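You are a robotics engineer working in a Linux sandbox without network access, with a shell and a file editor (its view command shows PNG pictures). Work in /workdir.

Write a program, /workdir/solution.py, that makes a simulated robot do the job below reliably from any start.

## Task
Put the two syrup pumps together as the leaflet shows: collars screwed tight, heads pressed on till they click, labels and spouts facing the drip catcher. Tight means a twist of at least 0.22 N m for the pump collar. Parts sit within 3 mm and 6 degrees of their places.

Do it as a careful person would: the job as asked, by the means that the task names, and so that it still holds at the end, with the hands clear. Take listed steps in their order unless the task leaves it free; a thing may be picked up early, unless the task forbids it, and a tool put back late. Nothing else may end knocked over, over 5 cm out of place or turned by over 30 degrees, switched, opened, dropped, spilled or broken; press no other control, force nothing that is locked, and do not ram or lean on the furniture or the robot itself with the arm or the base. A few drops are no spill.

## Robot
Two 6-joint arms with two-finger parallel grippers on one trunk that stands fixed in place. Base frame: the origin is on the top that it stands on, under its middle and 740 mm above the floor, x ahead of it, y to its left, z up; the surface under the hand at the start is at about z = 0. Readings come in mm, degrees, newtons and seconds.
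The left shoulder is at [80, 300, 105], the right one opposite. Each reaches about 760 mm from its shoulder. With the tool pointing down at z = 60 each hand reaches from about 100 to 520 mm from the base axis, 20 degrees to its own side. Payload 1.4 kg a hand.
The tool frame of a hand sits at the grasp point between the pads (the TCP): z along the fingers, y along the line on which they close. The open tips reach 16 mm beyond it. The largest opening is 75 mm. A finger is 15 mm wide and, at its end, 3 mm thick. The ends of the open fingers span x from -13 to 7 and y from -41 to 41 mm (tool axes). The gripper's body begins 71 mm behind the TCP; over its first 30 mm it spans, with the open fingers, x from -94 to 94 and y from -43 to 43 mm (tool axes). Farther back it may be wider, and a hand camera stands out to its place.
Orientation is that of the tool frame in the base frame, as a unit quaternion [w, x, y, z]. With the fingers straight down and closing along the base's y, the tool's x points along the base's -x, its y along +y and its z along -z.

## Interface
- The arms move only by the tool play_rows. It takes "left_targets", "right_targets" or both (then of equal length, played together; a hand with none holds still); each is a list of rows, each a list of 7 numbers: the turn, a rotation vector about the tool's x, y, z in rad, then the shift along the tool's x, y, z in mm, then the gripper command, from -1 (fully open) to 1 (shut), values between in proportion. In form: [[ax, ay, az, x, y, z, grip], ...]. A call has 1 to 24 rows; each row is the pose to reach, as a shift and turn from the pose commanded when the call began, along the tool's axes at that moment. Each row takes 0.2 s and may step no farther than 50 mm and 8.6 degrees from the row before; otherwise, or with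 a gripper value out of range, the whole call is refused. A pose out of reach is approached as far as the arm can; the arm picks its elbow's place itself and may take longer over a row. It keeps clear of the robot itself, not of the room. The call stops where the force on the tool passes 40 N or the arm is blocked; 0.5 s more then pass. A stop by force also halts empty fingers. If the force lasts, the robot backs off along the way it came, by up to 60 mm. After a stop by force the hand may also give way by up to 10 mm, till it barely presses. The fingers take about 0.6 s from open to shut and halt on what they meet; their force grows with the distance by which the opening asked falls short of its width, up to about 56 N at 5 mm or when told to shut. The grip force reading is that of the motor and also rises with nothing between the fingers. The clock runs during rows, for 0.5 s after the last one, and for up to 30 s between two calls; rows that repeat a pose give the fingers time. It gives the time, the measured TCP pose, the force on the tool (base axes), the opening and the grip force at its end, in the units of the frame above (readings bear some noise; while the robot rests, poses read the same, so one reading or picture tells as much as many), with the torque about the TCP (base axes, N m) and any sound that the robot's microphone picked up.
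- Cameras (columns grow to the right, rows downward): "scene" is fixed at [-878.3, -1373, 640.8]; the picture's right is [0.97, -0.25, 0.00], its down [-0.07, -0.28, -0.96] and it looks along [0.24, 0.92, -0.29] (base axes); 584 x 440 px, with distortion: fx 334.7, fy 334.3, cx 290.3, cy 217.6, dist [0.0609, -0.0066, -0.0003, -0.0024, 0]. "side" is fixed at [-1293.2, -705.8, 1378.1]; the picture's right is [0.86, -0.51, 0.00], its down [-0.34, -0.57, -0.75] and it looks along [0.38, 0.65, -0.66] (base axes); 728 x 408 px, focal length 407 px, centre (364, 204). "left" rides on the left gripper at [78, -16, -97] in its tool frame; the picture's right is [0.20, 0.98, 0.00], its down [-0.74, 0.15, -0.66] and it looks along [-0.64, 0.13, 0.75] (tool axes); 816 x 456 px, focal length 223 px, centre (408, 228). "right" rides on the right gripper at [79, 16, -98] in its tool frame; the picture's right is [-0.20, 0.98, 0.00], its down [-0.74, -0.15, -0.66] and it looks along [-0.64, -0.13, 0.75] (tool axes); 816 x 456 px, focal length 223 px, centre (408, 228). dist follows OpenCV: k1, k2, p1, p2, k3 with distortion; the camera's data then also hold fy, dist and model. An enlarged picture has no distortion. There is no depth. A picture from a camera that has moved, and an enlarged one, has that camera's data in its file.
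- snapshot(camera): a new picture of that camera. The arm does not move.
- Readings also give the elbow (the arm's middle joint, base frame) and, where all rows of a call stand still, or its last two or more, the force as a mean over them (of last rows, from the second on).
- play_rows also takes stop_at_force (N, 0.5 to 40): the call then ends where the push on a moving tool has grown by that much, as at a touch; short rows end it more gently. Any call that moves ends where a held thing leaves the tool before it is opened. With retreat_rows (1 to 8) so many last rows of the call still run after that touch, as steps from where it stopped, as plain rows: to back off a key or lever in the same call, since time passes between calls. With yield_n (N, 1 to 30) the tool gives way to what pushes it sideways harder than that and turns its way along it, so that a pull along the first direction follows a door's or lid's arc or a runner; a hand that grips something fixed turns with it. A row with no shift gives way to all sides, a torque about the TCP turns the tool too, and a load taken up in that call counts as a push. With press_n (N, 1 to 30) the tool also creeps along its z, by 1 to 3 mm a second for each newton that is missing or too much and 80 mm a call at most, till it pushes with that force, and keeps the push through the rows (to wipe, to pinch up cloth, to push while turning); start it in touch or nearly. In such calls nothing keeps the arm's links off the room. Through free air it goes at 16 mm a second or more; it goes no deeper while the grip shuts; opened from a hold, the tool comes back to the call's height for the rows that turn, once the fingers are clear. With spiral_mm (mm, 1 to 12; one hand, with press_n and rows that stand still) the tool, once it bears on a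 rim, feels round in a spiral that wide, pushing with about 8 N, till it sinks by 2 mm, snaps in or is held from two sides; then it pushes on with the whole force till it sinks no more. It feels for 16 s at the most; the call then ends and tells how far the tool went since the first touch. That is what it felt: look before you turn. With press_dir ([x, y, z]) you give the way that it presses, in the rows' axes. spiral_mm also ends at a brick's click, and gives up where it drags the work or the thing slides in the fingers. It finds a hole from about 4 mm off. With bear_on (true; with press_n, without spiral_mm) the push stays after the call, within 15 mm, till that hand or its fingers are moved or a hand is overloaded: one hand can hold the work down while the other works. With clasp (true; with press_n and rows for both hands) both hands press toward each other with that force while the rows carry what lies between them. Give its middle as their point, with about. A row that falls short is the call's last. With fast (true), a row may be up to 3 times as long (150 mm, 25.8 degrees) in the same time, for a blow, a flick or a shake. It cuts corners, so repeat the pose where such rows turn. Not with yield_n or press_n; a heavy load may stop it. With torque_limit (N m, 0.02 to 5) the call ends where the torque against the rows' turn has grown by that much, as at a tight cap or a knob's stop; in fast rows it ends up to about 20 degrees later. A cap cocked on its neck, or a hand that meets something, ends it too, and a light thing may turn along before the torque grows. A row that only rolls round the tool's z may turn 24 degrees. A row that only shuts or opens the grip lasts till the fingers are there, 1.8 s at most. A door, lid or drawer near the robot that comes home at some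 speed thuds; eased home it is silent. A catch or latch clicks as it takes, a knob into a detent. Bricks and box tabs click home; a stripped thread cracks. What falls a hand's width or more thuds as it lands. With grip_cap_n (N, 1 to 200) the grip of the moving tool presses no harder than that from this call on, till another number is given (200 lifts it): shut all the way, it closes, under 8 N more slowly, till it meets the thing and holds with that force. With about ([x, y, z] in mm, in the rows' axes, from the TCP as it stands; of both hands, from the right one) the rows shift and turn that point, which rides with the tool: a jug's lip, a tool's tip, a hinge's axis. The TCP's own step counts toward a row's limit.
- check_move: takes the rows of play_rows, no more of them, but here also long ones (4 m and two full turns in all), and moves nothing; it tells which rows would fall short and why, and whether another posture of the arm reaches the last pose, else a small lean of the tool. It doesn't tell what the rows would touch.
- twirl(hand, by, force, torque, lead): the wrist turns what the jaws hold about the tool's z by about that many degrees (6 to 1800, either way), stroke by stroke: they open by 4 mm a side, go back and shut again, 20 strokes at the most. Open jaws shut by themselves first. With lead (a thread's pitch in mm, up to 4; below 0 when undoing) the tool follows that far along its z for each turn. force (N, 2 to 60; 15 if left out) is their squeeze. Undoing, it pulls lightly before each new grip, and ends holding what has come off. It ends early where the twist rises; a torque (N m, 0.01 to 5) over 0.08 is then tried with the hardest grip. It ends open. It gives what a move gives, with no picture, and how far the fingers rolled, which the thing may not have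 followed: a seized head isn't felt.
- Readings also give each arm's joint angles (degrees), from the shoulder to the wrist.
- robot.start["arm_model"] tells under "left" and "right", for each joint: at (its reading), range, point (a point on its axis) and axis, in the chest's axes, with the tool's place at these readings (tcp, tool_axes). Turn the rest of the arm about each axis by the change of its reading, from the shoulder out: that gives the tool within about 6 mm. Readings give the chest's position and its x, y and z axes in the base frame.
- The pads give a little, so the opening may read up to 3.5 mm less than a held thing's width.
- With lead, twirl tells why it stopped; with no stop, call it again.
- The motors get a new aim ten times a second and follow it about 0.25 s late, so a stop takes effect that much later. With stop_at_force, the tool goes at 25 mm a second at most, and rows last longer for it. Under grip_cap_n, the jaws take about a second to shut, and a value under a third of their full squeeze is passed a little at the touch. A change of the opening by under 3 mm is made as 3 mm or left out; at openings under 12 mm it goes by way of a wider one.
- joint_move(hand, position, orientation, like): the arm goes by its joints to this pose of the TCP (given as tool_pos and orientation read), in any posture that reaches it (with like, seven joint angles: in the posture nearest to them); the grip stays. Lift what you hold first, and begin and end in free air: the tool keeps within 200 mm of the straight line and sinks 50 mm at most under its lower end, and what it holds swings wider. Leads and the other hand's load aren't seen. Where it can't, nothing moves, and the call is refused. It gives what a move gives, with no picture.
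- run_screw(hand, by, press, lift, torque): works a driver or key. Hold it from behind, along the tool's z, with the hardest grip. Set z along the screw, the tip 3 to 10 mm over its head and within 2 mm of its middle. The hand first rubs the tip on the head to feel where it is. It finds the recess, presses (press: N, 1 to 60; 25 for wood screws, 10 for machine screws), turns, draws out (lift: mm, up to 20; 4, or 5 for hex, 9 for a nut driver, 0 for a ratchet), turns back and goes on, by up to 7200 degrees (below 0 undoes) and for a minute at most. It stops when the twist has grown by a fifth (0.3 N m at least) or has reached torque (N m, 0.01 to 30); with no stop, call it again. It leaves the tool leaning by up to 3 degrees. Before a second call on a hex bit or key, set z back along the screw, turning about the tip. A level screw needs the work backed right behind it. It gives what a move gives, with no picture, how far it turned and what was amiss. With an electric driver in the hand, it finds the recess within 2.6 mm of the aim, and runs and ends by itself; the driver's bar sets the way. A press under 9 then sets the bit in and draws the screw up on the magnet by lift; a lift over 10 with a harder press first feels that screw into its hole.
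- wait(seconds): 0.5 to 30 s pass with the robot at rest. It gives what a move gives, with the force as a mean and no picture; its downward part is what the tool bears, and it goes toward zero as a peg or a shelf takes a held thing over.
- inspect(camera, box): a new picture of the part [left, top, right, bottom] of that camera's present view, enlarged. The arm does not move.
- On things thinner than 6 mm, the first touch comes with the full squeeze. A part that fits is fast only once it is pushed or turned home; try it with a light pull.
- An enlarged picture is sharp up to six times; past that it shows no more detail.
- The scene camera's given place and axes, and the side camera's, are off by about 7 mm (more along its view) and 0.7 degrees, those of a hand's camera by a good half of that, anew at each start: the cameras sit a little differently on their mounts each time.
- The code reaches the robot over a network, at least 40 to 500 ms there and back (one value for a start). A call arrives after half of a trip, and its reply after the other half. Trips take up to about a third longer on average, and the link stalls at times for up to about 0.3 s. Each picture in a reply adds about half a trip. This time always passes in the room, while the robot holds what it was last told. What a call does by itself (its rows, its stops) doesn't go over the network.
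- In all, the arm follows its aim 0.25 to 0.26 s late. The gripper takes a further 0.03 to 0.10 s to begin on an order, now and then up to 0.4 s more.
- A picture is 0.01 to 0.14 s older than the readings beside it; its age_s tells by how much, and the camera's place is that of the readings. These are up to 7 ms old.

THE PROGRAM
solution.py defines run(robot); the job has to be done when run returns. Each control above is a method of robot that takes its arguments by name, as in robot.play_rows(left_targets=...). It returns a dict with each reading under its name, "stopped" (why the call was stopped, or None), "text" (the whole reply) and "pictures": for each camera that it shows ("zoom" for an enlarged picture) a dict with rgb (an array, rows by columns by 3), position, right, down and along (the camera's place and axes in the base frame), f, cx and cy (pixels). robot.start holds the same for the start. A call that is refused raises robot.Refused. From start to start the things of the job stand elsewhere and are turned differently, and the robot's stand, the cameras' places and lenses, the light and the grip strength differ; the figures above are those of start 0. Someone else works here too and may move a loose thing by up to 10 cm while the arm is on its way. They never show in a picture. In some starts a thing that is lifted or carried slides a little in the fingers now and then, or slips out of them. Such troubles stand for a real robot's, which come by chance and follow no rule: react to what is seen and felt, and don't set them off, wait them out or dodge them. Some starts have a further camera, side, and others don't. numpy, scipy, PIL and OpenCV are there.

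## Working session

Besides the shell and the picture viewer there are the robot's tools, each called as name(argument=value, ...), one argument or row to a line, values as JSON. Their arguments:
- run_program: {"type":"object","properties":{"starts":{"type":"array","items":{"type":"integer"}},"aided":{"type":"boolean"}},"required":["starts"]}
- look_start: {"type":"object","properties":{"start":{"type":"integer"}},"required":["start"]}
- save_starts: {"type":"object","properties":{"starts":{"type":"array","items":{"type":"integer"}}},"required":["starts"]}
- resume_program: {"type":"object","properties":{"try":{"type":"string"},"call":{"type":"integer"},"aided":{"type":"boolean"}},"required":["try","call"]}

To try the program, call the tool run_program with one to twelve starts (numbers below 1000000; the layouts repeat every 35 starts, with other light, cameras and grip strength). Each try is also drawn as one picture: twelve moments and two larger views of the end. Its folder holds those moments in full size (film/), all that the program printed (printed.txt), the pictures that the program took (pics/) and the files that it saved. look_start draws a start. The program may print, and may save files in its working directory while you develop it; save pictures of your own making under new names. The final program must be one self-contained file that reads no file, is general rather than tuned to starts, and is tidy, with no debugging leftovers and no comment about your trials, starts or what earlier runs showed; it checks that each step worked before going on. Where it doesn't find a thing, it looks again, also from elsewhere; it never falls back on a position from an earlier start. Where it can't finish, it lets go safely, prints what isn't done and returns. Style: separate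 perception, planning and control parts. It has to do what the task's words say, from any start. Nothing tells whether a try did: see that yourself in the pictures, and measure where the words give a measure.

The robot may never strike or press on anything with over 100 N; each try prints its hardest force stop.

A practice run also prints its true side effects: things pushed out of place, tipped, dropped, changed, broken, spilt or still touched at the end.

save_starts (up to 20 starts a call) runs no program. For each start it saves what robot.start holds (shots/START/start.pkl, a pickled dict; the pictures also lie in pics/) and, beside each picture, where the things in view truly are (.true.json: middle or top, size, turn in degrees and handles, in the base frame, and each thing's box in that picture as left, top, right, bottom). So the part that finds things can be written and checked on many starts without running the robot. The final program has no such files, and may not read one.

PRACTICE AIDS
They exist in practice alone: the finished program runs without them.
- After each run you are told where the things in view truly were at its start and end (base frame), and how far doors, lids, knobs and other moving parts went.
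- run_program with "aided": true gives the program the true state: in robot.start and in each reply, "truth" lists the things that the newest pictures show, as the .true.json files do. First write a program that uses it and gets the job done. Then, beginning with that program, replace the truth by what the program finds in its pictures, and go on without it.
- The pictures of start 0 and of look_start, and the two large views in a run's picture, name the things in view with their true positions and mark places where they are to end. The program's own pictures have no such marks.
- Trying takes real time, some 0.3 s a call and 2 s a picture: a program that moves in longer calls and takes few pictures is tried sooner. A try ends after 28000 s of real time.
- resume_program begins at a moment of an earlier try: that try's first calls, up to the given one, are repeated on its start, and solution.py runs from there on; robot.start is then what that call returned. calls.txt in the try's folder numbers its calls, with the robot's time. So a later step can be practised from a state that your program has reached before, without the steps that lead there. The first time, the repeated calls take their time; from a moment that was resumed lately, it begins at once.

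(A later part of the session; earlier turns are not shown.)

```bash
cd /workdir && cat src/k_arm.py src/l_rig.py
```

```text
# ======================================================================================
# Control: moving an arm and taking pictures
# ======================================================================================


class Setback(Exception):
    """A step didn't go as planned; the text says how."""


class Unreachable(Setback):
    """A motion wasn't begun, for want of a way to its end."""


class Mislaid(Setback):
    """A thing isn't where it was taken to be."""

    def __init__(self, thing, text):
        super().__init__(text)
        self.thing = thing


class Arm:
    """One arm: its latest readings, what it holds, and motions given as true poses of the tool.

    aim is the pose last commanded. The joints are soft, so fine motions command them a little
    beyond their goal (lead), and how far they stay behind their aim tells how hard they press.
    load is the pose of the held thing in the tool frame, twist the torque on the tool about the vertical.
    """

    def __init__(self, robot, model):
        self.robot, self.model, self.hand = robot, model, model.hand
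        self.grip, self.play, self.joints, self.lead = -1.0, 0.0, None, np.zeros(6)
        self.held, self.load, self.hold, self.clicked = None, None, None, False
        self._read(robot.start)
        self.aim = self.reading

    def _read(self, reply, passed=()):
        w, x, y, z = reply[f"{self.hand}_orientation"]
        self.reading = pose(Rotation.from_quat([x, y, z, w]).as_matrix(), reply[f"{self.hand}_tool_pos"])
        before, self.joints = self.joints, joint_angles(self.hand, self.reading)
        if not np.isfinite(self.joints).all():
            self.joints = np.delete(reply[f"{self.hand}_joint angles"], 2)
        if before is not None:
            for swing in np.diff([before[0], *passed, self.joints[0]]):
                self.play = float(np.clip(self.play - swing / 0.12, -1, 1))
        self.opening, self.twist = reply[f"{self.hand}_opening"], reply[f"{self.hand}_wrist_torque"][2]
        self.clicked |= any(sound in str(reply.get("heard")) for sound in ("click", "snap"))
        if self.held:
            self.held.pose = self.tool @ self.load

    @property
    def tool(self):
        return self.model.tool(self.joints, self.play)

    @property
    def eye(self):
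        return apply(self.tool, self.model.mount()[:3, 3])

    def is_at(self, joints):
        return np.abs(self.joints - joints).max() < 5

    def bodies(self):
        return arm_bodies(self.hand, self.joints, self.tool, self.opening)

    def force(self):
        """The force at the pads that best explains how far the joints stay behind their aim."""
        lag = np.nan_to_num(joint_angles(self.hand, self.aim) - self.joints)
        give = levers(self.hand, self.joints, PAD)[:, :3] / JOINT_STIFFNESS[:, None]
        return np.linalg.lstsq(give / JOINT_STICKING[:, None], lag / JOINT_STICKING, rcond=None)[0]

    def _call(self, control, **arguments):
        try:
            return control(**arguments)
        except self.robot.Refused as refusal:
            raise Setback(f"the robot refused a call: {refusal}") from refusal

    def _play(self, readings, **options):
        """Plays one call through tool poses as the motors read them."""
        steps = inverse(self.aim) @ readings
        rows = np.column_stack([np.radians(rotation_vector(steps[:, :3, :3])), steps[:, :3, 3],
                                np.full(len(steps), self.grip)])
        reply = self._call(self.robot.play_rows, **{f"{self.hand}_targets": rows.tolist()}, **options)
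        swings = joint_angles(self.hand, readings)[:, 0]
        self._read(reply, [] if reply["stopped"] else swings[np.abs(swings - swings[-1]) > 0.5])
        short = "out of reach" in reply["text"] and norm(difference(readings[-1], self.reading) * (3, 3, 3, 1, 1, 1)) > 6
        self.aim = self.reading if reply["stopped"] or short else readings[-1]
        if self.held and (self.opening < self.hold.width - 6 or "left the tool" in (reply["stopped"] or "")):
            thing, self.held = self.held, None
            raise Mislaid(thing, f"the {thing.kind} slipped out of the fingers")
        if reply["stopped"] or short:
            raise Setback(f"the {self.hand} arm was held up: {reply['stopped'] or 'a pose was out of reach'}")

    def _trace(self, path, step, rest=1):
        """Commands the postures of a path, in rows of at most step mm, and rests for some rows."""
        poses = np.concatenate([self.aim[None], tool_pose(self.hand, np.asarray(path))])
        gaps = difference(poses[1:], poses[:-1])
        effort = np.maximum(norm(gaps[:, :3]) / min(step / 2, 7.8), norm(gaps[:, 3:]) / step) + 1e-6
        effort = np.concatenate([[0], np.cumsum(effort)])
        marks = np.linspace(0, effort[-1], int(effort[-1]) + 2)[1:]
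        index = np.clip(np.searchsorted(effort, marks) - 1, 0, len(gaps) - 1)
        rows = [blend(poses[k], poses[k + 1], (mark - effort[k]) / (effort[k + 1] - effort[k]))
                for k, mark in zip(index, marks)]
        for part in np.array_split(np.array(rows + rows[-1:] * rest), (len(rows) + rest - 1) // 24 + 1):
            self._play(part)

    def follow(self, path):
        """Travels through free air along a path of postures."""
        self.lead = np.zeros(6)
        self._trace(path[1:], 22.0 if self.held else 36.0, rest=2)

    def _postures(self, tools):
        path = self.model.motor_angles(tools, self.play)
        if joint_margin(path).min() < -0.5:
            raise Unreachable(f"the {self.hand} arm can't reach the pose")
        return path

    def through(self, tools, step=12.0, force=(0.0, 0.0, 0.0), point=PAD):
        """Moves through poses, and leans on the joints so that they exert a force at a point of the tool."""
        leaning = levers(self.hand, self.joints, point)[:, :3] @ force / JOINT_STIFFNESS
        self._trace(self._postures(tools) + self.lead + leaning, step, rest=2)

    def line(self, tool, step=12.0):
        self.through(blend(self.tool, tool, np.linspace(0, 1, 7)[1:]), step)

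    def steer(self, tool, gain=0.7):
        """Adds to the lead what the tool falls short of a pose."""
        self.lead = np.clip(self.lead + gain * (self._postures(tool) - self._postures(self.tool)), -2.5, 2.5)

    def level_with(self, tool):
        """A pose moved to the tool's present height."""
        return moved(tool, (0, 0, self.tool[2, 3] - tool[2, 3]))

    def miss(self, tool, point=PAD):
        """How far a point of the tool, and what is near it, is from where a pose would put it."""
        error = difference(tool @ shift(*point), self.tool @ shift(*point))
        return np.hypot(norm(error[3:]), np.radians(norm(error[:3])) * 30)

    def settle(self, tool, tolerance=1.0, point=PAD):
        """Brings the tool, in free air, as near to a pose as the joints' friction allows."""
        if self.miss(tool) > 3:
            self.line(tool)
        for _ in range(5):
            if self.miss(tool, point) < tolerance:
                break
            self.steer(tool)
            self.through(tool[None])

    def lower(self, tool, push=3.0, steered=np.inf, step=3.0, point=PAD):
        """Lowers the tool to a pose below it, or till a push doesn't get it further; returns the height still to go.

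        It is steered sideways as long as it is higher than steered above that pose.
        """
        asked = left = self.tool[2, 3] - tool[2, 3]
        pushing = 0.0
        while left > 0.4 and pushing <= push:
            if left > steered and not pushing:
                self.steer(self.level_with(tool))
            asked = left - 2.5 if pushing else max(asked - min(step, max(left, 1.5)), left - step - 2.5)
            self.through(moved(tool, (0, 0, asked))[None], 8.0, (0, 0, -pushing), point)
            before, left = left, self.tool[2, 3] - tool[2, 3]
            note('  lower left %.1f asked %.1f push %.1f side %s strain %s' % (left, asked, pushing, (self.tool - tool)[:2, 3], self.force()))
            pushing = pushing + 1.5 if before - left < 0.9 and left - asked > 1.5 else max(pushing - 1.5, 0.0)
        return left

    def wiggle(self, radius=4.0):
        """Circles and rocks the tool a little, while it goes on pressing."""
        angles = np.linspace(0, 4 * np.pi, 17)[1:]
        sizes = radius * np.sin(angles / 4)[:, None] ** 0.5
        offsets = np.column_stack([0 * angles, 0 * angles, 0.4 * np.sin(1.5 * angles), np.cos(angles), np.sin(angles), 0 * angles])
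        aims = np.array([displaced(self.aim, self.aim[:3, 3], offset) for offset in offsets * np.nan_to_num(sizes)])
        self._play(np.concatenate([aims, [self.aim] * 2]))

    def relax(self):
        """Takes back whatever the arm presses with."""
        self.lead = np.zeros(6)
        self._trace(self.joints[None], 8.0)

    def open(self, opening):
        self.grip, self.held = max(1 - 2 * opening / FULL_OPENING, -1.0), None
        self._play(self.aim[None])

    def shut(self, force):
        self.grip = 1.0
        self._play(self.aim[None], grip_cap_n=force)

    def view(self, box=None):
        """A picture of the hand camera: the whole of it, or a box enlarged."""
        if box is None:
            picture = self._call(self.robot.snapshot, camera=self.hand)["pictures"][self.hand]
        else:
            picture = self._call(self.robot.inspect, camera=self.hand, box=box.tolist())["pictures"]["zoom"]
        axes = np.column_stack([picture["right"], picture["down"], picture["along"]])
        camera = pose(Rotation.from_matrix(axes).as_matrix(), picture["position"])
        joints = joint_angles(self.hand, camera @ inverse(CAMERA_MOUNT[self.hand]))
        return View(self.hand, np.ascontiguousarray(picture["rgb"], np.uint8), picture["f"],
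                    np.array([picture["cx"], picture["cy"]]) - 0.5, joints, self.play, self.opening,
                    self.model.camera(joints, self.play), self.model.mount())
# ======================================================================================
# Control: both arms among the things
# ======================================================================================

SURVEY_POSTURES = np.array([[20, -25, 127, 35, 37, 86], [16, -9, 110, 59, 50, 110], [-6, 23, 29, 79, 112, 111],
                            [-81, 3, 98, 76, 48, 109], [-54, -20, 87, 77, 101, -101], [3, -11, 109, 79, 133, -101],
                            [53, -2, 94, 75, 134, -96], [19, -11, 112, 73, 135, -102]], float)
PARKED = np.array([-50.0, -28.0, 75.0, 55.0, 90.0, 0.0])
UNSEEN = Body(Shape([box((420, 900), span(900), (0, 285))]), shift())
UNSURE = Shape([lathe((0, 130), (JAR_TOP, 130))])


class Rig:
    """The two arms and the scene: travelling clear of things, and measuring where things are."""

    def __init__(self, robot):
        self.calibration, self.scene = Calibration(), Scene()
        self.models = self.calibration.models
        self.arms = {hand: Arm(robot, self.models[hand]) for hand in HANDS}

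    def space(self, arm):
        obstacles = self.scene.obstacles(arm.held) + self.arms[OTHER[arm.hand]].bodies()
        if not self.scene.things:
            return Space(arm.model, obstacles + [UNSEEN], arm.opening, floor=CRUISE_HEIGHT)
        if arm.held is None:
            return Space(arm.model, obstacles, arm.opening)
        return Space(arm.model, obstacles, arm.opening, Body(arm.held.shape, arm.load), keep_level=arm.held.is_standing_jar)

    def travel(self, arm, joints):
        path = self.space(arm).route(arm.joints, joints) if np.isfinite(joints).all() else None
        if path is None:
            raise Unreachable(f"there is no clear way for the {arm.hand} arm")
        arm.follow(path)

    def travel_to(self, arm, tool):
        self.travel(arm, arm.model.motor_angles(tool))

    def withdraw(self, arm):
        """Takes an empty hand straight back, or up where that leads clearer of things."""
        space, start = self.space(arm), arm.tool
        ways = np.array([blend(start, moved(start @ shift(z=-back * APPROACH), UP * up * APPROACH), np.linspace(0.1, 1, 8))
                         for back, up in ((1, 0), (0.7, 0.7), (0, 1), (0.5, 0), (0, 0.5))])
        room = space.clearance(space.postures(ways))
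        if space.clearance(arm.joints[None])[0] < PATH_MARGIN and room.min(1).max() > -20:
            arm.line(ways[np.argmax(room.min(1) + 0.1 * room.mean(1) + (3, 0, 0, 0, 0)), -1])

    def park(self, arm):
        if not arm.is_at(PARKED):
            self.travel(arm, PARKED)

    def parked_bodies(self, hand):
        return arm_bodies(hand, PARKED, self.models[hand].tool(PARKED), FULL_OPENING)

    def free_arm(self, hand):
        """The arm of a hand, once the other one is out of its way, unless that is holding something out to it."""
        if not self.arms[OTHER[hand]].held:
            self.park(self.arms[OTHER[hand]])
        return self.arms[hand]

    def view(self, arm, box=None):
        view = arm.view(box)
        view.robot = ROBOT_BASE + link_bodies(arm.hand, arm.joints) + self.arms[OTHER[arm.hand]].bodies()
        return view

    def close_up(self, arm, points, pad):
        """An enlarged picture of some points with room around them, as far as the camera has them in view."""
        local = apply(inverse(arm.tool @ arm.model.mount()), points)
        depth = np.maximum(local[:, 2:], 20.0)
        pixels, room = local[:, :2] / depth * WIDE_FOCAL + WIDE_SIZE / 2, pad / depth * WIDE_FOCAL
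        low, high = (np.clip(side, 0, WIDE_SIZE) for side in ((pixels - room).min(0), (pixels + room).max(0)))
        size = WIDE_SIZE * max(((high - low) / WIDE_SIZE).max(), 1 / 6)
        corner = np.clip((low + high - size) / 2, 0, WIDE_SIZE - size)
        return self.view(arm, np.round([*corner, *corner + size]).astype(int))

    def look_at(self, point, occluders, **wishes):
        """Brings a hand's camera to where it shows a point; returns that arm, or None."""
        options = [(cost + arm.is_at(PARKED) / 2, arm.hand, joints) for arm in self.arms.values()
                   for cost, joints in viewpoints(self.space(arm), arm.joints, point, occluders, **wishes)]
        for _, hand, joints in sorted(options, key=lambda option: option[0])[:4]:
            with suppress(Setback):
                self.travel(self.free_arm(hand), joints)
                return self.arms[hand]
        return None

    def look_around(self, spot, count):
        """Wide views of a spot on the table, from some sides."""
        views = []
        for azimuth in RANDOM.uniform(0, 360) + np.linspace(0, 360, count, endpoint=False):
            arm = self.look_at(np.append(spot, 10.0), self.scene.of("leaflet"), facing=turn(2, azimuth)[:, 0],
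                               distance=290.0, elevations=(50, 80))
            views += [self.view(arm)] if arm else []
        return views

    def sweep(self):
        """Wide views of the whole table, from both hands."""
        views = []
        for hand in HANDS:
            arm = self.free_arm(hand) if self.scene.things else self.arms[hand]
            for posture in SURVEY_POSTURES:
                if not self.scene.things or self.space(arm).clearance(posture[None])[0] > PATH_MARGIN:
                    with suppress(Setback):
                        self.travel(arm, posture)
                        views.append(self.view(arm))
            self.park(arm)
        return views

    def survey(self):
        """Looks over the table with both hands, calibrates the arms by it and finds the things."""
        for hand, arm in self.arms.items():
            arm.line(pose(turn(1, -25) @ TOOL_DOWN, (340, 300 * SIDE[hand], 235)), 30.0)
        views, kinds = self.sweep(), list(LOOKS)
        for view in views:
            self.calibration.add(view)
        self.calibration.solve()
        self.scene.take_stock(kinds[:3], views)
        self.scene.take_stock(kinds[3:6], views)
        for hand in HANDS:
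            self.calibration.lower(hand, self.scene.table_level([view for view in views if view.hand == hand]))
        for thing in self.scene.things:
            thing.pose = moved(thing.pose, (0, 0, -thing.pose[2, 3]))
        self.scene.take_stock(kinds[1:], views)
        self.scene.map_the_rest(views)
        for jar in self.scene.of(*JARS):
            self.scene.face_label(jar, views)
        note('survey missing %s' % self.scene.missing())

    def search_around(self, lost):
        """Looks for a thing around its last place, and for whatever else has moved there."""
        spot = lost.middle[:2]
        self.scene.forget(lost)
        self.scene.unsure = [Body(UNSURE, shift(*spot))]
        views = self.look_around(spot, 4)
        self.scene.update(views, np.clip(spot + [[-200], [200]], *WORK_AREA))
        note('searched around %s: missing %s' % (spot, self.scene.missing()))

    def search_everywhere(self, count):
        """Looks over the whole table again, and from near by at some spots of it."""
        views = self.sweep()
        for y in np.linspace(*self.scene.extent[:, 1], count):
            views += self.look_around(RANDOM.uniform((150, y - 80), (500, y + 80)), 2)
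        self.scene.update(views, WORK_AREA)
        self.scene.map_the_rest(views)
        note('searched everywhere: missing %s' % self.scene.missing())

    def read_label(self, jar):
        """Looks at the sides of a standing jar till it is clear which one has the label."""
        views = []
        for _ in range(6):
            votes = label_votes(jar, views, self.scene.others(jar))
            for side in np.argsort(np.minimum(votes[:, 0], 1.5) - 2 * np.minimum(votes[:, 1], 1)):
                frame = jar.pose @ pose(turn(2, 90 * side))
                arm = self.look_at(apply(frame, LABEL[:4].mean(0)), self.scene.things, facing=-frame[:3, 1],
                                   elevations=(10, 55))
                if arm:
                    views.append(self.view(arm))
                    break
            if self.scene.face_label(jar, views):
                break

    def measure(self, arm, thing, spread=3.0, height=2.0, lean=None):
        """Measures a resting thing anew, near where it is taken to be; returns the fit that a close-up gives."""
        views, fits = [self.close_up(arm, thing.points, 6 + 2 * spread)], []
        lean = lean or (2.0 if thing.kind in ("barrel", "plunger") or thing.is_tumbled else 0.4)
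        other, occluders = self.arms[OTHER[arm.hand]], self.scene.others(thing)
        if other.held is thing:
            height, lean, occluders = spread, spread, occluders + other.bodies()
        for looseness in (1, 2.5):
            motions = loose_freedom(thing, spread * looseness, height * looseness ** 0.5, lean * looseness)
            fits.append(fit_pose(thing, motions, views, occluders))
            note('measure', thing, fits[-1], views, self.scene.others(thing))
            if fits[0].support > GOOD_SUPPORT:
                break
        if thing.kind == "collar" and not thing.fitted:
            rival = fit_pose(overturned(thing), motions, views, occluders)
            fits += [rival] * all(rival.support > fit.support + 0.06 for fit in fits)
            note('overturned', thing, rival, views, self.scene.others(thing))
        fit = likeliest(thing, fits, views[0], 1 + lean)
        if fit.shown:
            self.scene.move(thing, fit.pose)
        return fit

    def confirm(self, thing, *wishes):
        """Measures a resting thing with a camera that is near it, else from elsewhere; returns the best fit."""
        top = np.append(thing.middle[:2], thing.bounds[1][2] + 2)
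        fits = [self.measure(arm, thing, *wishes) for arm in self.arms.values() if norm(arm.eye - top) < 220]
        for azimuth in RANDOM.uniform(0, 360) + np.array([0, 180]):
            if not any(fit.shown for fit in fits):
                arm = self.look_at(top, self.scene.others(thing), facing=turn(2, azimuth)[:, 0], distance=170.0)
                fits += [self.measure(arm, thing, *wishes)] if arm else []
        return max(fits, key=lambda fit: (fit.shown, fit.seen > 60, fit.support), default=Fit(thing.pose, 0.0, 0))

    def measure_held(self, arm):
        """Measures how the held thing sits between the fingers."""
        thing, fits = arm.held, []
        views = [self.close_up(arm, thing.points, 12.0)]
        for looseness in (1.0, 3.0, 7.0):
            motions = freedom([1.0, 2.5 * looseness, 1.0], [1.2 * looseness, 0.6, 1.2 * looseness], arm.tool[:3, :3])
            fits.append(fit_pose(thing, motions, views, self.scene.others(thing), apply(arm.tool, PAD)))
            note('held', thing, fits[-1], views, self.scene.others(thing), arm.tool)
            if fits[-1].support > GOOD_SUPPORT + 0.08 * (looseness == 1):
                break
        fit = likeliest(thing, fits, views[0], 5.0)
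        if fit.shown:
            thing.pose, arm.load = fit.pose, inverse(arm.tool) @ fit.pose
```

```bash
cd /workdir && cat src/m_skills.py src/n_fitting.py
```

```text
# ======================================================================================
# Control: picking, placing and pushing
# ======================================================================================

SQUEEZE = {"catcher": 25, "brown jar": 40, "honey jar": 40, "barrel": 25, "spring": 12, "plunger": 25, "collar": 35, "head": 35}


def grip(arm, thing, tool, hold):
    """Goes straight to a tool pose and shuts the fingers on a thing."""
    arm.line(tool, 8.0)
    arm.settle(tool)
    arm.shut(SQUEEZE[thing.kind])
    note('gripped %.1f of %.1f miss %.1f' % (arm.opening, hold.width, arm.miss(tool)))
    if not -4.5 < arm.opening - hold.width < 2.5:
        raise Mislaid(thing, f"the fingers missed the {thing.kind}")


def release(arm, spare=SPARE_OPENING):
    arm.relax()
    arm.open(arm.opening + 2 + spare)


def require_at(thing, planned, seen):
    """Gives up a grasp unless the thing was seen, and about as it lay when the grasp was planned."""
    if not seen:
        raise Mislaid(thing, f"the {thing.kind} isn't where it was")
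    if norm(thing.middle - planned.middle) > 14 or thing.pose[:3, 2] @ planned.pose[:3, 2] < 0:
        raise Setback(f"the {thing.kind} lies otherwise than planned for")


def approach(rig, thing, move):
    """Brings the open hand of a move near a thing, and measures the thing on the way; returns the arm."""
    arm, planned = rig.free_arm(move.hand), replace(thing)
    arm.open(move.grasp.hold.width + SPARE_OPENING)
    rig.travel_to(arm, thing.pose @ move.grasp.pose @ shift(z=-APPROACH))
    require_at(thing, planned, rig.measure(arm, thing).shown)
    arm.settle(thing.pose @ move.grasp.pose @ shift(z=-APPROACH / 2), 1.5)
    require_at(thing, planned, not rig.measure(arm, thing, 1.0, 1.0).refuted)
    return arm


def take(rig, thing, move):
    """Takes hold of a thing with the grasp of a move; returns the arm."""
    arm = approach(rig, thing, move)
    grip(arm, thing, thing.pose @ move.grasp.pose, move.grasp.hold)
    arm.held, arm.hold, arm.load = thing, move.grasp.hold, inverse(arm.tool) @ thing.pose
    return arm


def lift(rig, arm):
    arm.line(moved(arm.tool, UP * lift_to_free(rig.scene, arm.held)), 8.0)
    rig.measure_held(arm)


def hand_over(rig, giver, move):
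    """Holds the held thing out to the other hand, which takes it; returns that hand's arm."""
    rig.travel_to(giver, move.place.pose @ move.grasp.pose)
    rig.measure_held(giver)
    taker = take(rig, giver.held, move.onward)
    giver.held = None
    giver.open(giver.opening + SPARE_OPENING)
    giver.line(giver.tool @ shift(z=-APPROACH))
    rig.measure_held(taker)
    rig.park(giver)
    return taker


def carry(rig, arm, place):
    """Brings the held thing over a place; returns the pose that the thing is to have there."""
    thing = arm.held
    grasps = alike_grasps(thing.kind, Grasp(inverse(arm.load), arm.hold))
    tool = Planner(rig.scene, rig.models, thing, grasps).best_tool(place, arm.hand)
    if tool is None:
        raise Unreachable(f"the {thing.kind} can't be put down as it is held")
    rig.travel_to(arm, moved(tool, UP * place.rise))
    return tool @ arm.load


def set_down(rig, arm, place):
    """Puts the held thing on the table."""
    thing, goal = arm.held, carry(rig, arm, place)
    rig.measure_held(arm)
    arm.settle(moved(goal, UP * 10) @ inverse(arm.load), 1.5)
    arm.lower(moved(goal, UP * -8) @ inverse(arm.load), 1.5, steered=12)
    release(arm)
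    thing.pose = goal
    rig.withdraw(arm)
    if not rig.confirm(thing).shown:
        raise Mislaid(thing, f"the {thing.kind} didn't stay where it was put")


def put_aside(rig, arm):
    """Puts the held thing on the nearest free spot that suits the way it is held, else down where it is."""
    thing = arm.held
    arm.relax()
    with suppress(Unreachable):
        lift(rig, arm)
    for any_way_up in (False, True):
        spots = itertools.islice(Planner(rig.scene, rig.models, thing).free_spots(any_way_up), 120)
        for spot in sorted(spots, key=lambda spot: norm((spot.pose - thing.pose)[:2, 3])):
            with suppress(Unreachable):
                return set_down(rig, arm, spot)
    with suppress(Unreachable):
        arm.lower(moved(arm.tool, UP * -thing.points[:, 2].min()), 1.5, step=6.0)
    release(arm)
    raise Mislaid(thing, f"there was no good place to put the {thing.kind} down")


def shove(rig, thing, landmark, way, length):
    """Pushes a thing with the shut fingertips; way is the frame, on a landmark thing, along whose y they go."""
    plan = best_shove(rig.scene, rig.models, thing, landmark.pose @ way, length)
    if plan is None:
        raise Setback(f"there is no room to push the {thing.kind}")
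    arm, local_tool = rig.free_arm(plan[0]), inverse(landmark.pose) @ plan[1]
    arm.open(FULL_OPENING)
    rig.travel_to(arm, plan[1] @ shift(z=-APPROACH))
    if rig.measure(arm, landmark).refuted:
        raise Mislaid(landmark, f"the {landmark.kind} isn't where it was")
    arm.shut(10)
    tool, ahead = landmark.pose @ local_tool, unit((landmark.pose @ way)[:3, 1] * (1, 1, 0))
    arm.line(moved(tool, UP * LIFT))
    if arm.lower(tool, steered=0, step=5.0) > 3:
        raise Setback(f"the fingers don't get down beside the {thing.kind}")
    for gone in np.arange(3, length + 9, 3):
        arm.through(moved(tool, ahead * gone)[None])
        note('  shove %.0f at %s strain %s' % (gone, apply(inverse(landmark.pose), apply(arm.tool, PAD)), arm.force()))
        if (arm.tool - tool)[:3, 3] @ ahead > length or arm.force() @ ahead > 4:
            break
    arm.relax()
    arm.line(moved(arm.tool, -8 * ahead) @ shift(z=-APPROACH))
    arm.open(FULL_OPENING)


def push_free(rig, thing):
    """Pushes a thing that is too far off or hemmed in toward where it can be gripped."""
    push = Planner(rig.scene, rig.models, thing).freeing_push()
    if push is None:
        raise Setback(f"there is no way to bring the {thing.kind} to its place")
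    way, length = push
    note('push %s along %s by %.0f' % (thing.kind, way[:3, 1], length))
    shove(rig, thing, thing, inverse(thing.pose) @ way, length + SHOVE_GAP / 2)
    thing.pose = moved(thing.pose, way[:3, 1] * length)
    if not rig.confirm(thing, 5.0).shown:
        raise Mislaid(thing, f"the {thing.kind} didn't go where it was pushed")


def choose_move(rig, thing, goal, shunned):
    """The next move toward a goal, or None. It is added to the shunned ones, in case it goes wrong."""
    planner = Planner(rig.scene, rig.models, thing)
    if not planner.can_reach(goal):
        raise Setback(f"no hand can get the {thing.kind} into its place")
    for _ in range(8):
        move = planner.next_move(goal, shunned)
        if move is None:
            break
        shunned.append(move)
        if planner.can_carry(move, rig.parked_bodies(OTHER[move.hand])):
            return move
    return None


def bring(rig, thing, goal, shunned):
    """Brings a thing over its place in the assembly; returns the arm and the pose that the thing is to have."""
    for _ in range(6):
        if thing.is_standing_jar and not thing.label_known:
            rig.read_label(thing)
        move = choose_move(rig, thing, goal, shunned)
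        if move is None:
            push_free(rig, thing)
            continue
        note('move %s %s tilt %.0f final %s' % (thing.kind, move.hand, lean_of(move.grasp.pose @ pose(TOOL_DOWN)), move.place.final))
        arm = take(rig, thing, move)
        lift(rig, arm)
        if move.onward:
            arm, move = hand_over(rig, arm, move), move.onward
        if move.place.final:
            return arm, carry(rig, arm, goal)
        set_down(rig, arm, move.place)
        shunned.pop()
    raise Setback(f"there is no good grasp to fit the {thing.kind} with")
# ======================================================================================
# Control: fitting, screwing and pressing
# ======================================================================================

THREAD_PITCH, COLLAR_TIGHT, TIGHT_TWIST, HEAD_HOME = 4.0, 123.8, 0.36, 176.5


@dataclass(frozen=True)
class Fitting:
    """How a part goes down onto its seat; heights are those of the part's foot in the seat's frame.

    It first meets the seat at entry, is let go at release and comes to rest at rest. It counts as in
    when it has come within slack of release. Its point at the height guide has to be steered best,
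    toward the top of the last of the parts in over.
    """
    entry: float
    release: float
    rest: float
    slack: float
    over: tuple = ()
    guide: float = 0.0
    spare: float = SPARE_OPENING
    clicks: bool = False

    def place(self, seat):
        return Place(seat @ shift(z=self.rest), self.release - self.rest, self.entry + 14 - self.rest, True, self.spare)


def trial_offsets(toward):
    """Sideways offsets to try in turn, first along the camera's line of sight, where pictures tell least."""
    ahead = unit(toward * (1, 1, 0))
    steps = [(0, 0), (0, 0), (2.2, 0), (-2.2, 0), (4.4, 0), (-4.4, 0), (0, 1.8), (0, -1.8)]
    return [along * ahead + across * np.cross(UP, ahead) for along, across in steps]


def find_stand(rig, arm, stand):
    """Measures the stand below the held part; where that hides it, the hand steps aside for the picture."""
    fits = [rig.measure(arm, stand, 2.0)]
    start, aside = arm.tool, unit(np.cross(UP, stand.middle - arm.eye))
    for offset in (aside * side * way + UP * rise for way, rise in ((65, 10), (90, 40)) for side in (1, -1)):
        space, way = rig.space(arm), blend(start, moved(start, offset), np.linspace(0.2, 1, 5))
        room = min(space.clearance(arm.joints[None])[0] - 1, 6)
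        if not fits[-1].shown and space.clearance(space.postures(way)).min() > room:
            arm.line(way[-1])
            fits.append(rig.measure(arm, stand, 2.0))
            arm.line(start)
    if not fits[-1].shown and any(fit.refuted for fit in fits):
        raise Mislaid(stand, "the stand isn't where it was")


def press_home(arm, seat):
    """Presses the held head straight down, harder and harder; tells whether it clicked."""
    tool, point = seat @ inverse(arm.load), apply(arm.load, (0, 0, 10))
    for force in range(4, 37, 2):
        if arm.clicked:
            arm.line(seat @ shift(z=HEAD_HOME) @ inverse(arm.load), 6.0)
            break
        arm.through(arm.level_with(tool)[None], 6.0, (0, 0, -force), point)
        note('  press %.0f at %s strain %s' % (force, difference(arm.held.pose, seat), arm.force()))
    return arm.clicked


def sink(arm, seat, fitting):
    """Lowers the held part from above its seat, wiggling it where it sticks; tells whether it went in."""
    thing, guide = arm.held, apply(arm.load, (0, 0, fitting.guide))
    foot = fitting.release - 3 * (fitting.release == fitting.rest)
    tool = seat @ shift(z=foot) @ inverse(arm.load)
    left, before = arm.lower(tool, steered=fitting.entry + 1 - foot, point=guide), np.inf
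    while thing.pose[2, 3] - seat[2, 3] > fitting.release + fitting.slack:
        if before - left < 2.5:
            return False
        arm.wiggle()
        left, before = arm.lower(tool, 4.5, point=guide), left
    return True


def insert(rig, arm, goal, locate_seat, fitting):
    """Brings the held part onto the seat that locate_seat measures; returns the seat, turned as the goal is."""
    thing = arm.held
    for offset in trial_offsets(thing.middle - arm.eye):
        for gap in (12.0, 7.0):
            rig.measure_held(arm)
            seat = moved(upright(*locate_seat(arm)[:3, 3], yaw_of(goal)), offset)
            arm.settle(seat @ shift(z=fitting.entry + gap) @ inverse(arm.load), 0.8, apply(arm.load, (0, 0, fitting.guide)))
        note('over %s %s' % (thing.kind, difference(thing.pose, seat)))
        arm.clicked = False
        if sink(arm, seat, fitting) and (not fitting.clicks or press_home(arm, seat)):
            note('in %s %s' % (thing.kind, difference(thing.pose, seat)))
            return seat
        note('blocked %s %s' % (thing.kind, difference(thing.pose, seat)))
        arm.relax()
        arm.line(seat @ shift(z=fitting.entry + 13 + 12 * fitting.clicks) @ inverse(arm.load), 6.0)
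    raise Setback(f"the {thing.kind} doesn't go in")


def turn_collar(arm, first, axis, angle, free_angle, twists):
    """One clockwise stroke from a tool pose; returns the angle turned and whether the collar has got tight.

    It goes in small steps beyond free_angle. twists gathers the torques, whose median is the running friction.
    """
    turned, rise = 0.0, 0.0
    while turned < angle and rise < TIGHT_TWIST:
        turned = min(turned + (9 if turned < free_angle and rise < 0.1 else 3 if rise < 0.2 else 1.5), angle)
        arm.through(spun(first, axis, -turned)[None], force=(0, 0, -3))
        rise = arm.twist - min(np.median(twists), 0.2)
        twists.append(arm.twist)
        note('  turn %.1f got %.1f strain %s T %.2f rise %.2f' % (turned, -difference(arm.tool, first)[2], arm.force(), arm.twist, rise))
    return turned, rise >= TIGHT_TWIST


def screw(rig, collar, jar, shunned):
    """Turns a collar clockwise, stroke by stroke, till the torque rises as at the end of its thread."""
    plan = best_stroke(rig.models, rig.scene.obstacles(collar), collar, shunned)
    if plan is None:
        raise Setback("there is no room to turn the collar")
    (move, angle), twists = plan, [0.08] * 3
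    shunned.append(move)
    note('stroke %s tilt %.0f angle %.0f' % (move.hand, lean_of(move.grasp.pose @ pose(TOOL_DOWN)), angle))
    arm = approach(rig, collar, move)
    rig.measure(arm, jar, 1.5)
    for _ in range(int(1100 / angle) + 1):
        first, axis = plumb(collar.pose) @ move.grasp.pose, collar.pose[:3, 3]
        grip(arm, collar, first, move.grasp.hold)
        free_angle = (axis[2] - jar.pose[2, 3] - COLLAR_TIGHT - 1.5) / THREAD_PITCH * 360
        turned, tight = turn_collar(arm, first, axis, angle, free_angle, twists)
        release(arm)
        if tight:
            return rig.withdraw(arm)
        arm.through(np.array([spun(first, axis, -back) for back in np.linspace(turned, 0, 12)]), 16.0)
        rig.measure(arm, collar, 1.5, 2.0, 1.0)
    raise Setback("the collar doesn't get tight")
```

```bash
cd /workdir && cat src/o_job.py; cat arm1.py
```

```text
# ======================================================================================
# The job
# ======================================================================================

ATTEMPTS = 9
FITTINGS = {
    "jar": Fitting(entry=40, release=0, rest=0, slack=5),
    "barrel": Fitting(entry=134, release=35, rest=16.3, slack=12, over=("jar",), guide=60),
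    "spring": Fitting(entry=149, release=137, rest=81.3, slack=5, over=("jar", "barrel"), spare=10),
    "plunger": Fitting(entry=149, release=114.2, rest=114.2, slack=12, over=("jar", "barrel")),
    "collar": Fitting(entry=189, release=129, rest=129, slack=5, over=("jar", "barrel", "plunger"), guide=27),
    "head": Fitting(entry=189, release=185, rest=185, slack=3, over=("jar", "collar", "plunger"), clicks=True),
}
CATCHER_OFFSET = 19.0


@dataclass
class Pump:
    """One pump: its jar's kind, that jar's socket on the stand, and the parts fitted so far with their heights."""
    jar: str
    socket: np.ndarray
    parts: dict = field(default_factory=dict)
    heights: dict = field(default_factory=dict)
    clicked: bool = False

    def kind(self, role):
        return self.jar if role == "jar" else role

    def add(self, role, thing, seat, height):
        thing.pose, thing.fitted = seat @ shift(z=height), True
        self.parts[role], self.heights[role] = thing, height

    def remove(self, role):
        self.parts.pop(role).fitted = False


class Job:
    """The steps of the leaflet. Each one can be taken up again after a setback, and ends with a check."""

    def __init__(self, robot):
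        self.rig = Rig(robot)
        self.scene, self.shunned, self.attempt = self.rig.scene, [], 0
        self.pumps = [Pump(jar, shift(x, SOCKET_Y, STAND_FLOOR)) for jar, x in zip(JARS, (-SOCKET_X, SOCKET_X))]

    def steps(self):
        steps = [("look over the table", self.rig.survey), ("put the drip catcher in its tray", self.fit_catcher)]
        for role, pump in itertools.product(FITTINGS, self.pumps):
            steps.append((f"fit the {pump.kind(role)}" + f" of the {pump.jar}" * (role != "jar"), partial(self.fit, pump, role)))
            if role == "collar":
                steps.append((f"tighten the collar of the {pump.jar}", partial(self.tighten, pump)))
        steps += [(f"set the head of the {pump.jar} right", partial(self.set_head, pump)) for pump in self.pumps]
        return steps + [("take the hands clear", self.park)]

    def run(self):
        steps = self.steps()
        while steps and self.persist(steps[0][1]):
            steps.pop(0)
        if steps:
            self.persist(self.park)
            print("Not done: " + "; ".join(name for name, _ in steps) + ".")
        else:
            print("Both pumps are assembled.")

    def persist(self, step):
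        """Tries a step till it works, and sets things in order after each setback; tells whether it worked."""
        self.shunned, mislaid = [], []
        for attempt in range(ATTEMPTS):
            self.attempt = attempt
            try:
                if attempt:
                    self.free_hands()
                while mislaid:
                    self.rig.search_around(mislaid.pop())
                step()
                return True
            except Setback as setback:
                print(f"Setback: {setback}.")
                note('SETBACK %s' % setback + _tb.format_exc()[-700:])
                if isinstance(setback, Mislaid) and not setback.thing.fitted:
                    mislaid.append(setback.thing)
        return False

    def free_hands(self):
        for arm in sorted(self.rig.arms.values(), key=lambda arm: arm.held is not None):
            if arm.held and not arm.held.fitted:
                put_aside(self.rig, self.rig.free_arm(arm.hand))
            elif arm.grip > 0:
                release(arm)
            self.rig.withdraw(arm)

    def park(self):
        self.free_hands()
        for arm in self.rig.arms.values():
            self.rig.park(arm)

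    def loose(self, kind):
        """The things of a kind that aren't fitted yet; the table is searched again if none is known."""
        for searched in range(2):
            things = [thing for thing in self.scene.of(kind) if not thing.fitted]
            if things:
                return things
            if not searched:
                self.rig.search_everywhere(4)
        raise Setback(f"no {kind} can be found")

    @property
    def stand(self):
        return self.loose("stand")[0]

    def fit_catcher(self):
        """Lays the catcher on the tray's rim, where the fingers have room, and pushes it till it drops in."""
        stand, catcher = self.stand, (self.scene.of("catcher") or self.loose("catcher"))[0]
        for _ in range(4):
            local = Body(catcher.shape, inverse(stand.pose) @ catcher.pose)
            x, y = local.middle[:2] - (0, TRAY_Y)
            note('catcher at %.1f %.1f top %.1f yaw %.1f' % (x, y, local.bounds[1][2], yaw_of(local.pose)))
            if abs(x) < 4 and abs(y) < 4 and local.bounds[1][2] < STAND_FLOOR + CATCHER_TOP + 3.2:
                catcher.fitted = True
                return
            if abs(x) > 12 or not -30 < y < 4 or abs(wrap(yaw_of(local.pose), 180)) > 12 or catcher.is_tumbled:
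                self.lay_catcher(stand, catcher)
                continue
            heading, (half, gap) = ((90 * np.sign(x), (80, abs(x))) if abs(x) > 2.5 and y > -5 else (0, (27, abs(y))))
            way = shift(0, TRAY_Y, TRAY_RIM + 3) @ pose(turn(2, heading)) @ shift(y=-half - gap - SHOVE_GAP)
            shove(self.rig, catcher, stand, way, gap + SHOVE_GAP - 5)
            self.rig.confirm(stand, 1.0, 1.0)
            for guess in (shift(0, TRAY_Y, STAND_FLOOR), local.pose):
                catcher.pose = stand.pose @ guess
                if self.rig.confirm(catcher, 3.0, 2.0, 2.5).shown:
                    break
            else:
                raise Mislaid(catcher, "the catcher isn't in its tray")
        raise Setback("the catcher doesn't drop into its tray")

    def lay_catcher(self, stand, catcher):
        on_rim = shift(0, TRAY_Y - CATCHER_OFFSET, TRAY_RIM)
        arm, goal = bring(self.rig, catcher, Place(plumb(stand.pose @ on_rim), final=True, spare=9), self.shunned)
        on_rim = inverse(plumb(stand.pose)) @ goal
        for gap in (20, 10):
            self.rig.measure_held(arm)
            find_stand(self.rig, arm, stand)
            goal = plumb(stand.pose) @ on_rim
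            arm.settle(moved(goal, UP * gap) @ inverse(arm.load))
        arm.lower(moved(goal, UP * -3) @ inverse(arm.load), 1.5, steered=5)
        release(arm, 9)
        catcher.pose = goal
        self.rig.withdraw(arm)

    def seat(self, pump):
        """The frame at the foot of a pump, as far as it is known."""
        socket = self.stand.pose @ pump.socket
        return upright(*(pump.parts["jar"].pose if pump.parts else socket)[:3, 3], yaw_of(socket))

    def locate(self, pump, roles, arm):
        """The frame at the foot of a pump, with its axis through the top of the last of some parts as an arm sees it."""
        if not roles:
            find_stand(self.rig, arm, self.stand)
        seat, spread, fits = self.seat(pump), 2.0, []
        for role in roles:
            part, height = pump.parts[role], pump.heights[role]
            part.pose = upright(*seat[:2, 3], seat[2, 3] + height, yaw_of(part.pose))
            fits.append(self.rig.measure(arm, part, spread, 2.0, 0.7))
            if fits[-1].shown:
                top = apply(part.pose, UP * part.shape.high[2])
                seat, spread = upright(*top - UP * (part.shape.high[2] + height), yaw_of(seat)), 0.7
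        if fits and all(fit.refuted for fit in fits):
            raise Mislaid(self.stand, f"the {pump.jar} isn't where it was")
        return seat

    def fit(self, pump, role):
        in_doubt = role in pump.parts
        if not in_doubt:
            self.place(pump, role)
        self.check(pump, role, in_doubt)

    def place(self, pump, role):
        """Fetches a part and puts it onto its seat. One that slips right over its seat may have fallen into it."""
        fitting, seat = FITTINGS[role], self.seat(pump)
        things = sorted(self.loose(pump.kind(role)), key=lambda thing: norm(thing.middle - seat[:3, 3]))
        thing = things[self.attempt // 3 % len(things)]
        arm, goal = bring(self.rig, thing, fitting.place(seat), self.shunned)
        try:
            seat = insert(self.rig, arm, goal, partial(self.locate, pump, fitting.over), fitting)
        except Mislaid as setback:
            if setback.thing is thing:
                pump.add(role, thing, seat, fitting.rest)
            raise
        pump.clicked = fitting.clicks
        release(arm, fitting.spare)
        pump.add(role, thing, seat, HEAD_HOME if pump.clicked else fitting.rest)
        self.rig.withdraw(arm)

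    def check(self, pump, role, in_doubt):
        """Makes sure that a part rests on its seat; one that doesn't counts as loose again."""
        thing, fitting, seat = pump.parts[role], FITTINGS[role], self.seat(pump)
        if role == "spring":
            return self.check_spring(pump, in_doubt)
        fit = self.rig.confirm(thing, 1.5, 3.0, 1.5)
        error = difference(thing.pose, seat @ shift(z=pump.heights[role]))
        note('rests %s %s' % (thing.kind, error))
        if not fit.shown and (in_doubt or fit.refuted):
            pump.remove(role)
            raise Mislaid(thing, f"the {thing.kind} isn't on its seat")
        if norm(error[3:5]) > 6 or error[5] > max(fitting.slack, 5) and role != "head":
            pump.remove(role)
            raise Setback(f"the {thing.kind} hasn't gone all the way in")
        if role == "jar":
            self.check_label(pump)

    def check_spring(self, pump, in_doubt):
        """Looks down the barrel's bore for the spring."""
        barrel, spring = pump.parts["barrel"], pump.parts["spring"]
        for _ in range(3):
            arm = self.rig.look_at(apply(self.seat(pump), UP * 152), [], distance=130.0, elevations=(84, 90))
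            if arm:
                self.locate(pump, ("barrel",), arm)
                in_doubt = bore_is_empty(barrel, self.rig.close_up(arm, barrel.points, 10.0))
            if not in_doubt:
                return
        pump.remove("spring")
        raise Mislaid(spring, "the spring isn't in its barrel")

    def check_label(self, pump):
        jar = pump.parts["jar"]
        jar.label_known = False
        self.rig.read_label(jar)
        if abs(wrap(yaw_of(jar.pose) - yaw_of(self.stand.pose))) > 45:
            pump.remove("jar")
            raise Setback(f"the label of the {jar.kind} doesn't face the catcher")

    def tighten(self, pump):
        collar, jar = pump.parts["collar"], pump.parts["jar"]
        screw(self.rig, collar, jar, self.shunned)
        self.rig.confirm(collar, 1.0, 3.0, 1.0)
        self.rig.confirm(jar, 1.0)
        pump.heights["collar"] = collar.pose[2, 3] - jar.pose[2, 3]
        note('tight at %.1f' % pump.heights["collar"])
        if pump.heights["collar"] > COLLAR_TIGHT + 2:
            raise Setback("the collar binds before the end of its thread")

    def set_head(self, pump):
        """Sees to it that a head has clicked and that its spout points at the catcher."""
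        head = pump.parts["head"]
        for _ in range(3):
            if not self.rig.confirm(head, 1.5, 3.0, 1.0).shown:
                raise Setback("the head can't be seen")
            seat = upright(*head.pose[:2, 3], self.seat(pump)[2, 3], yaw_of(self.stand.pose))
            note('head %s' % difference(head.pose, seat))
            if pump.clicked and abs(wrap(yaw_of(head.pose) - yaw_of(seat))) < 3:
                return
            move = Planner(self.scene, self.rig.models, head).nudge(upright(*head.pose[:3, 3], yaw_of(seat)), self.shunned)
            if move is None:
                raise Setback("there is no room to take hold of the head")
            self.shunned.append(move)
            arm = take(self.rig, head, move)
            self.rig.measure_held(arm)
            arm.settle(upright(*head.pose[:3, 3], yaw_of(seat)) @ inverse(arm.load), 0.6)
            if not pump.clicked:
                arm.clicked = False
                pump.clicked = press_home(arm, seat)
            release(arm)
            self.rig.withdraw(arm)
        raise Setback("the head doesn't click and face the catcher")


def run(robot):
    Job(robot).run()
exec(open('dev.py').read())
run='024_start82';A=pickle.load(open(f'runs/{run}/arm.pkl','rb'));ims=[]
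for k,(d,q,T) in enumerate(A):
    if sys.argv[1:] and str(k) not in sys.argv[1].split(','): continue
    v=view_of(run,d);im=bgr(v,1.8)
    for b in link_bodies('left',q)+[Body(PALM,T),Body(HAND_CAMERA,T)]:
        P,_=b.shape.edges(apply(inverse(b.pose),v.eye),3);P=apply(b.pose,P);P=P[~b.hides(P,v.eye,-1)];uv,dd=v.project(P)
        for u in uv[v.inside(uv,dd)]: cv2.circle(im,(int(u[0]),int(u[1])),1,(0,255,0),-1)
    for u in v.project(arm_frames('left',q)[0][1:5])[0]: cv2.circle(im,(int(u[0]),int(u[1])),4,(0,0,255),-1)
    cv2.putText(im,str(k),(8,30),0,1,(0,0,255),2);ims.append(im)
sheet(ims,int(sys.argv[2]) if sys.argv[2:] else 4,int(sys.argv[3]) if sys.argv[3:] else 480);print(len(A))
```

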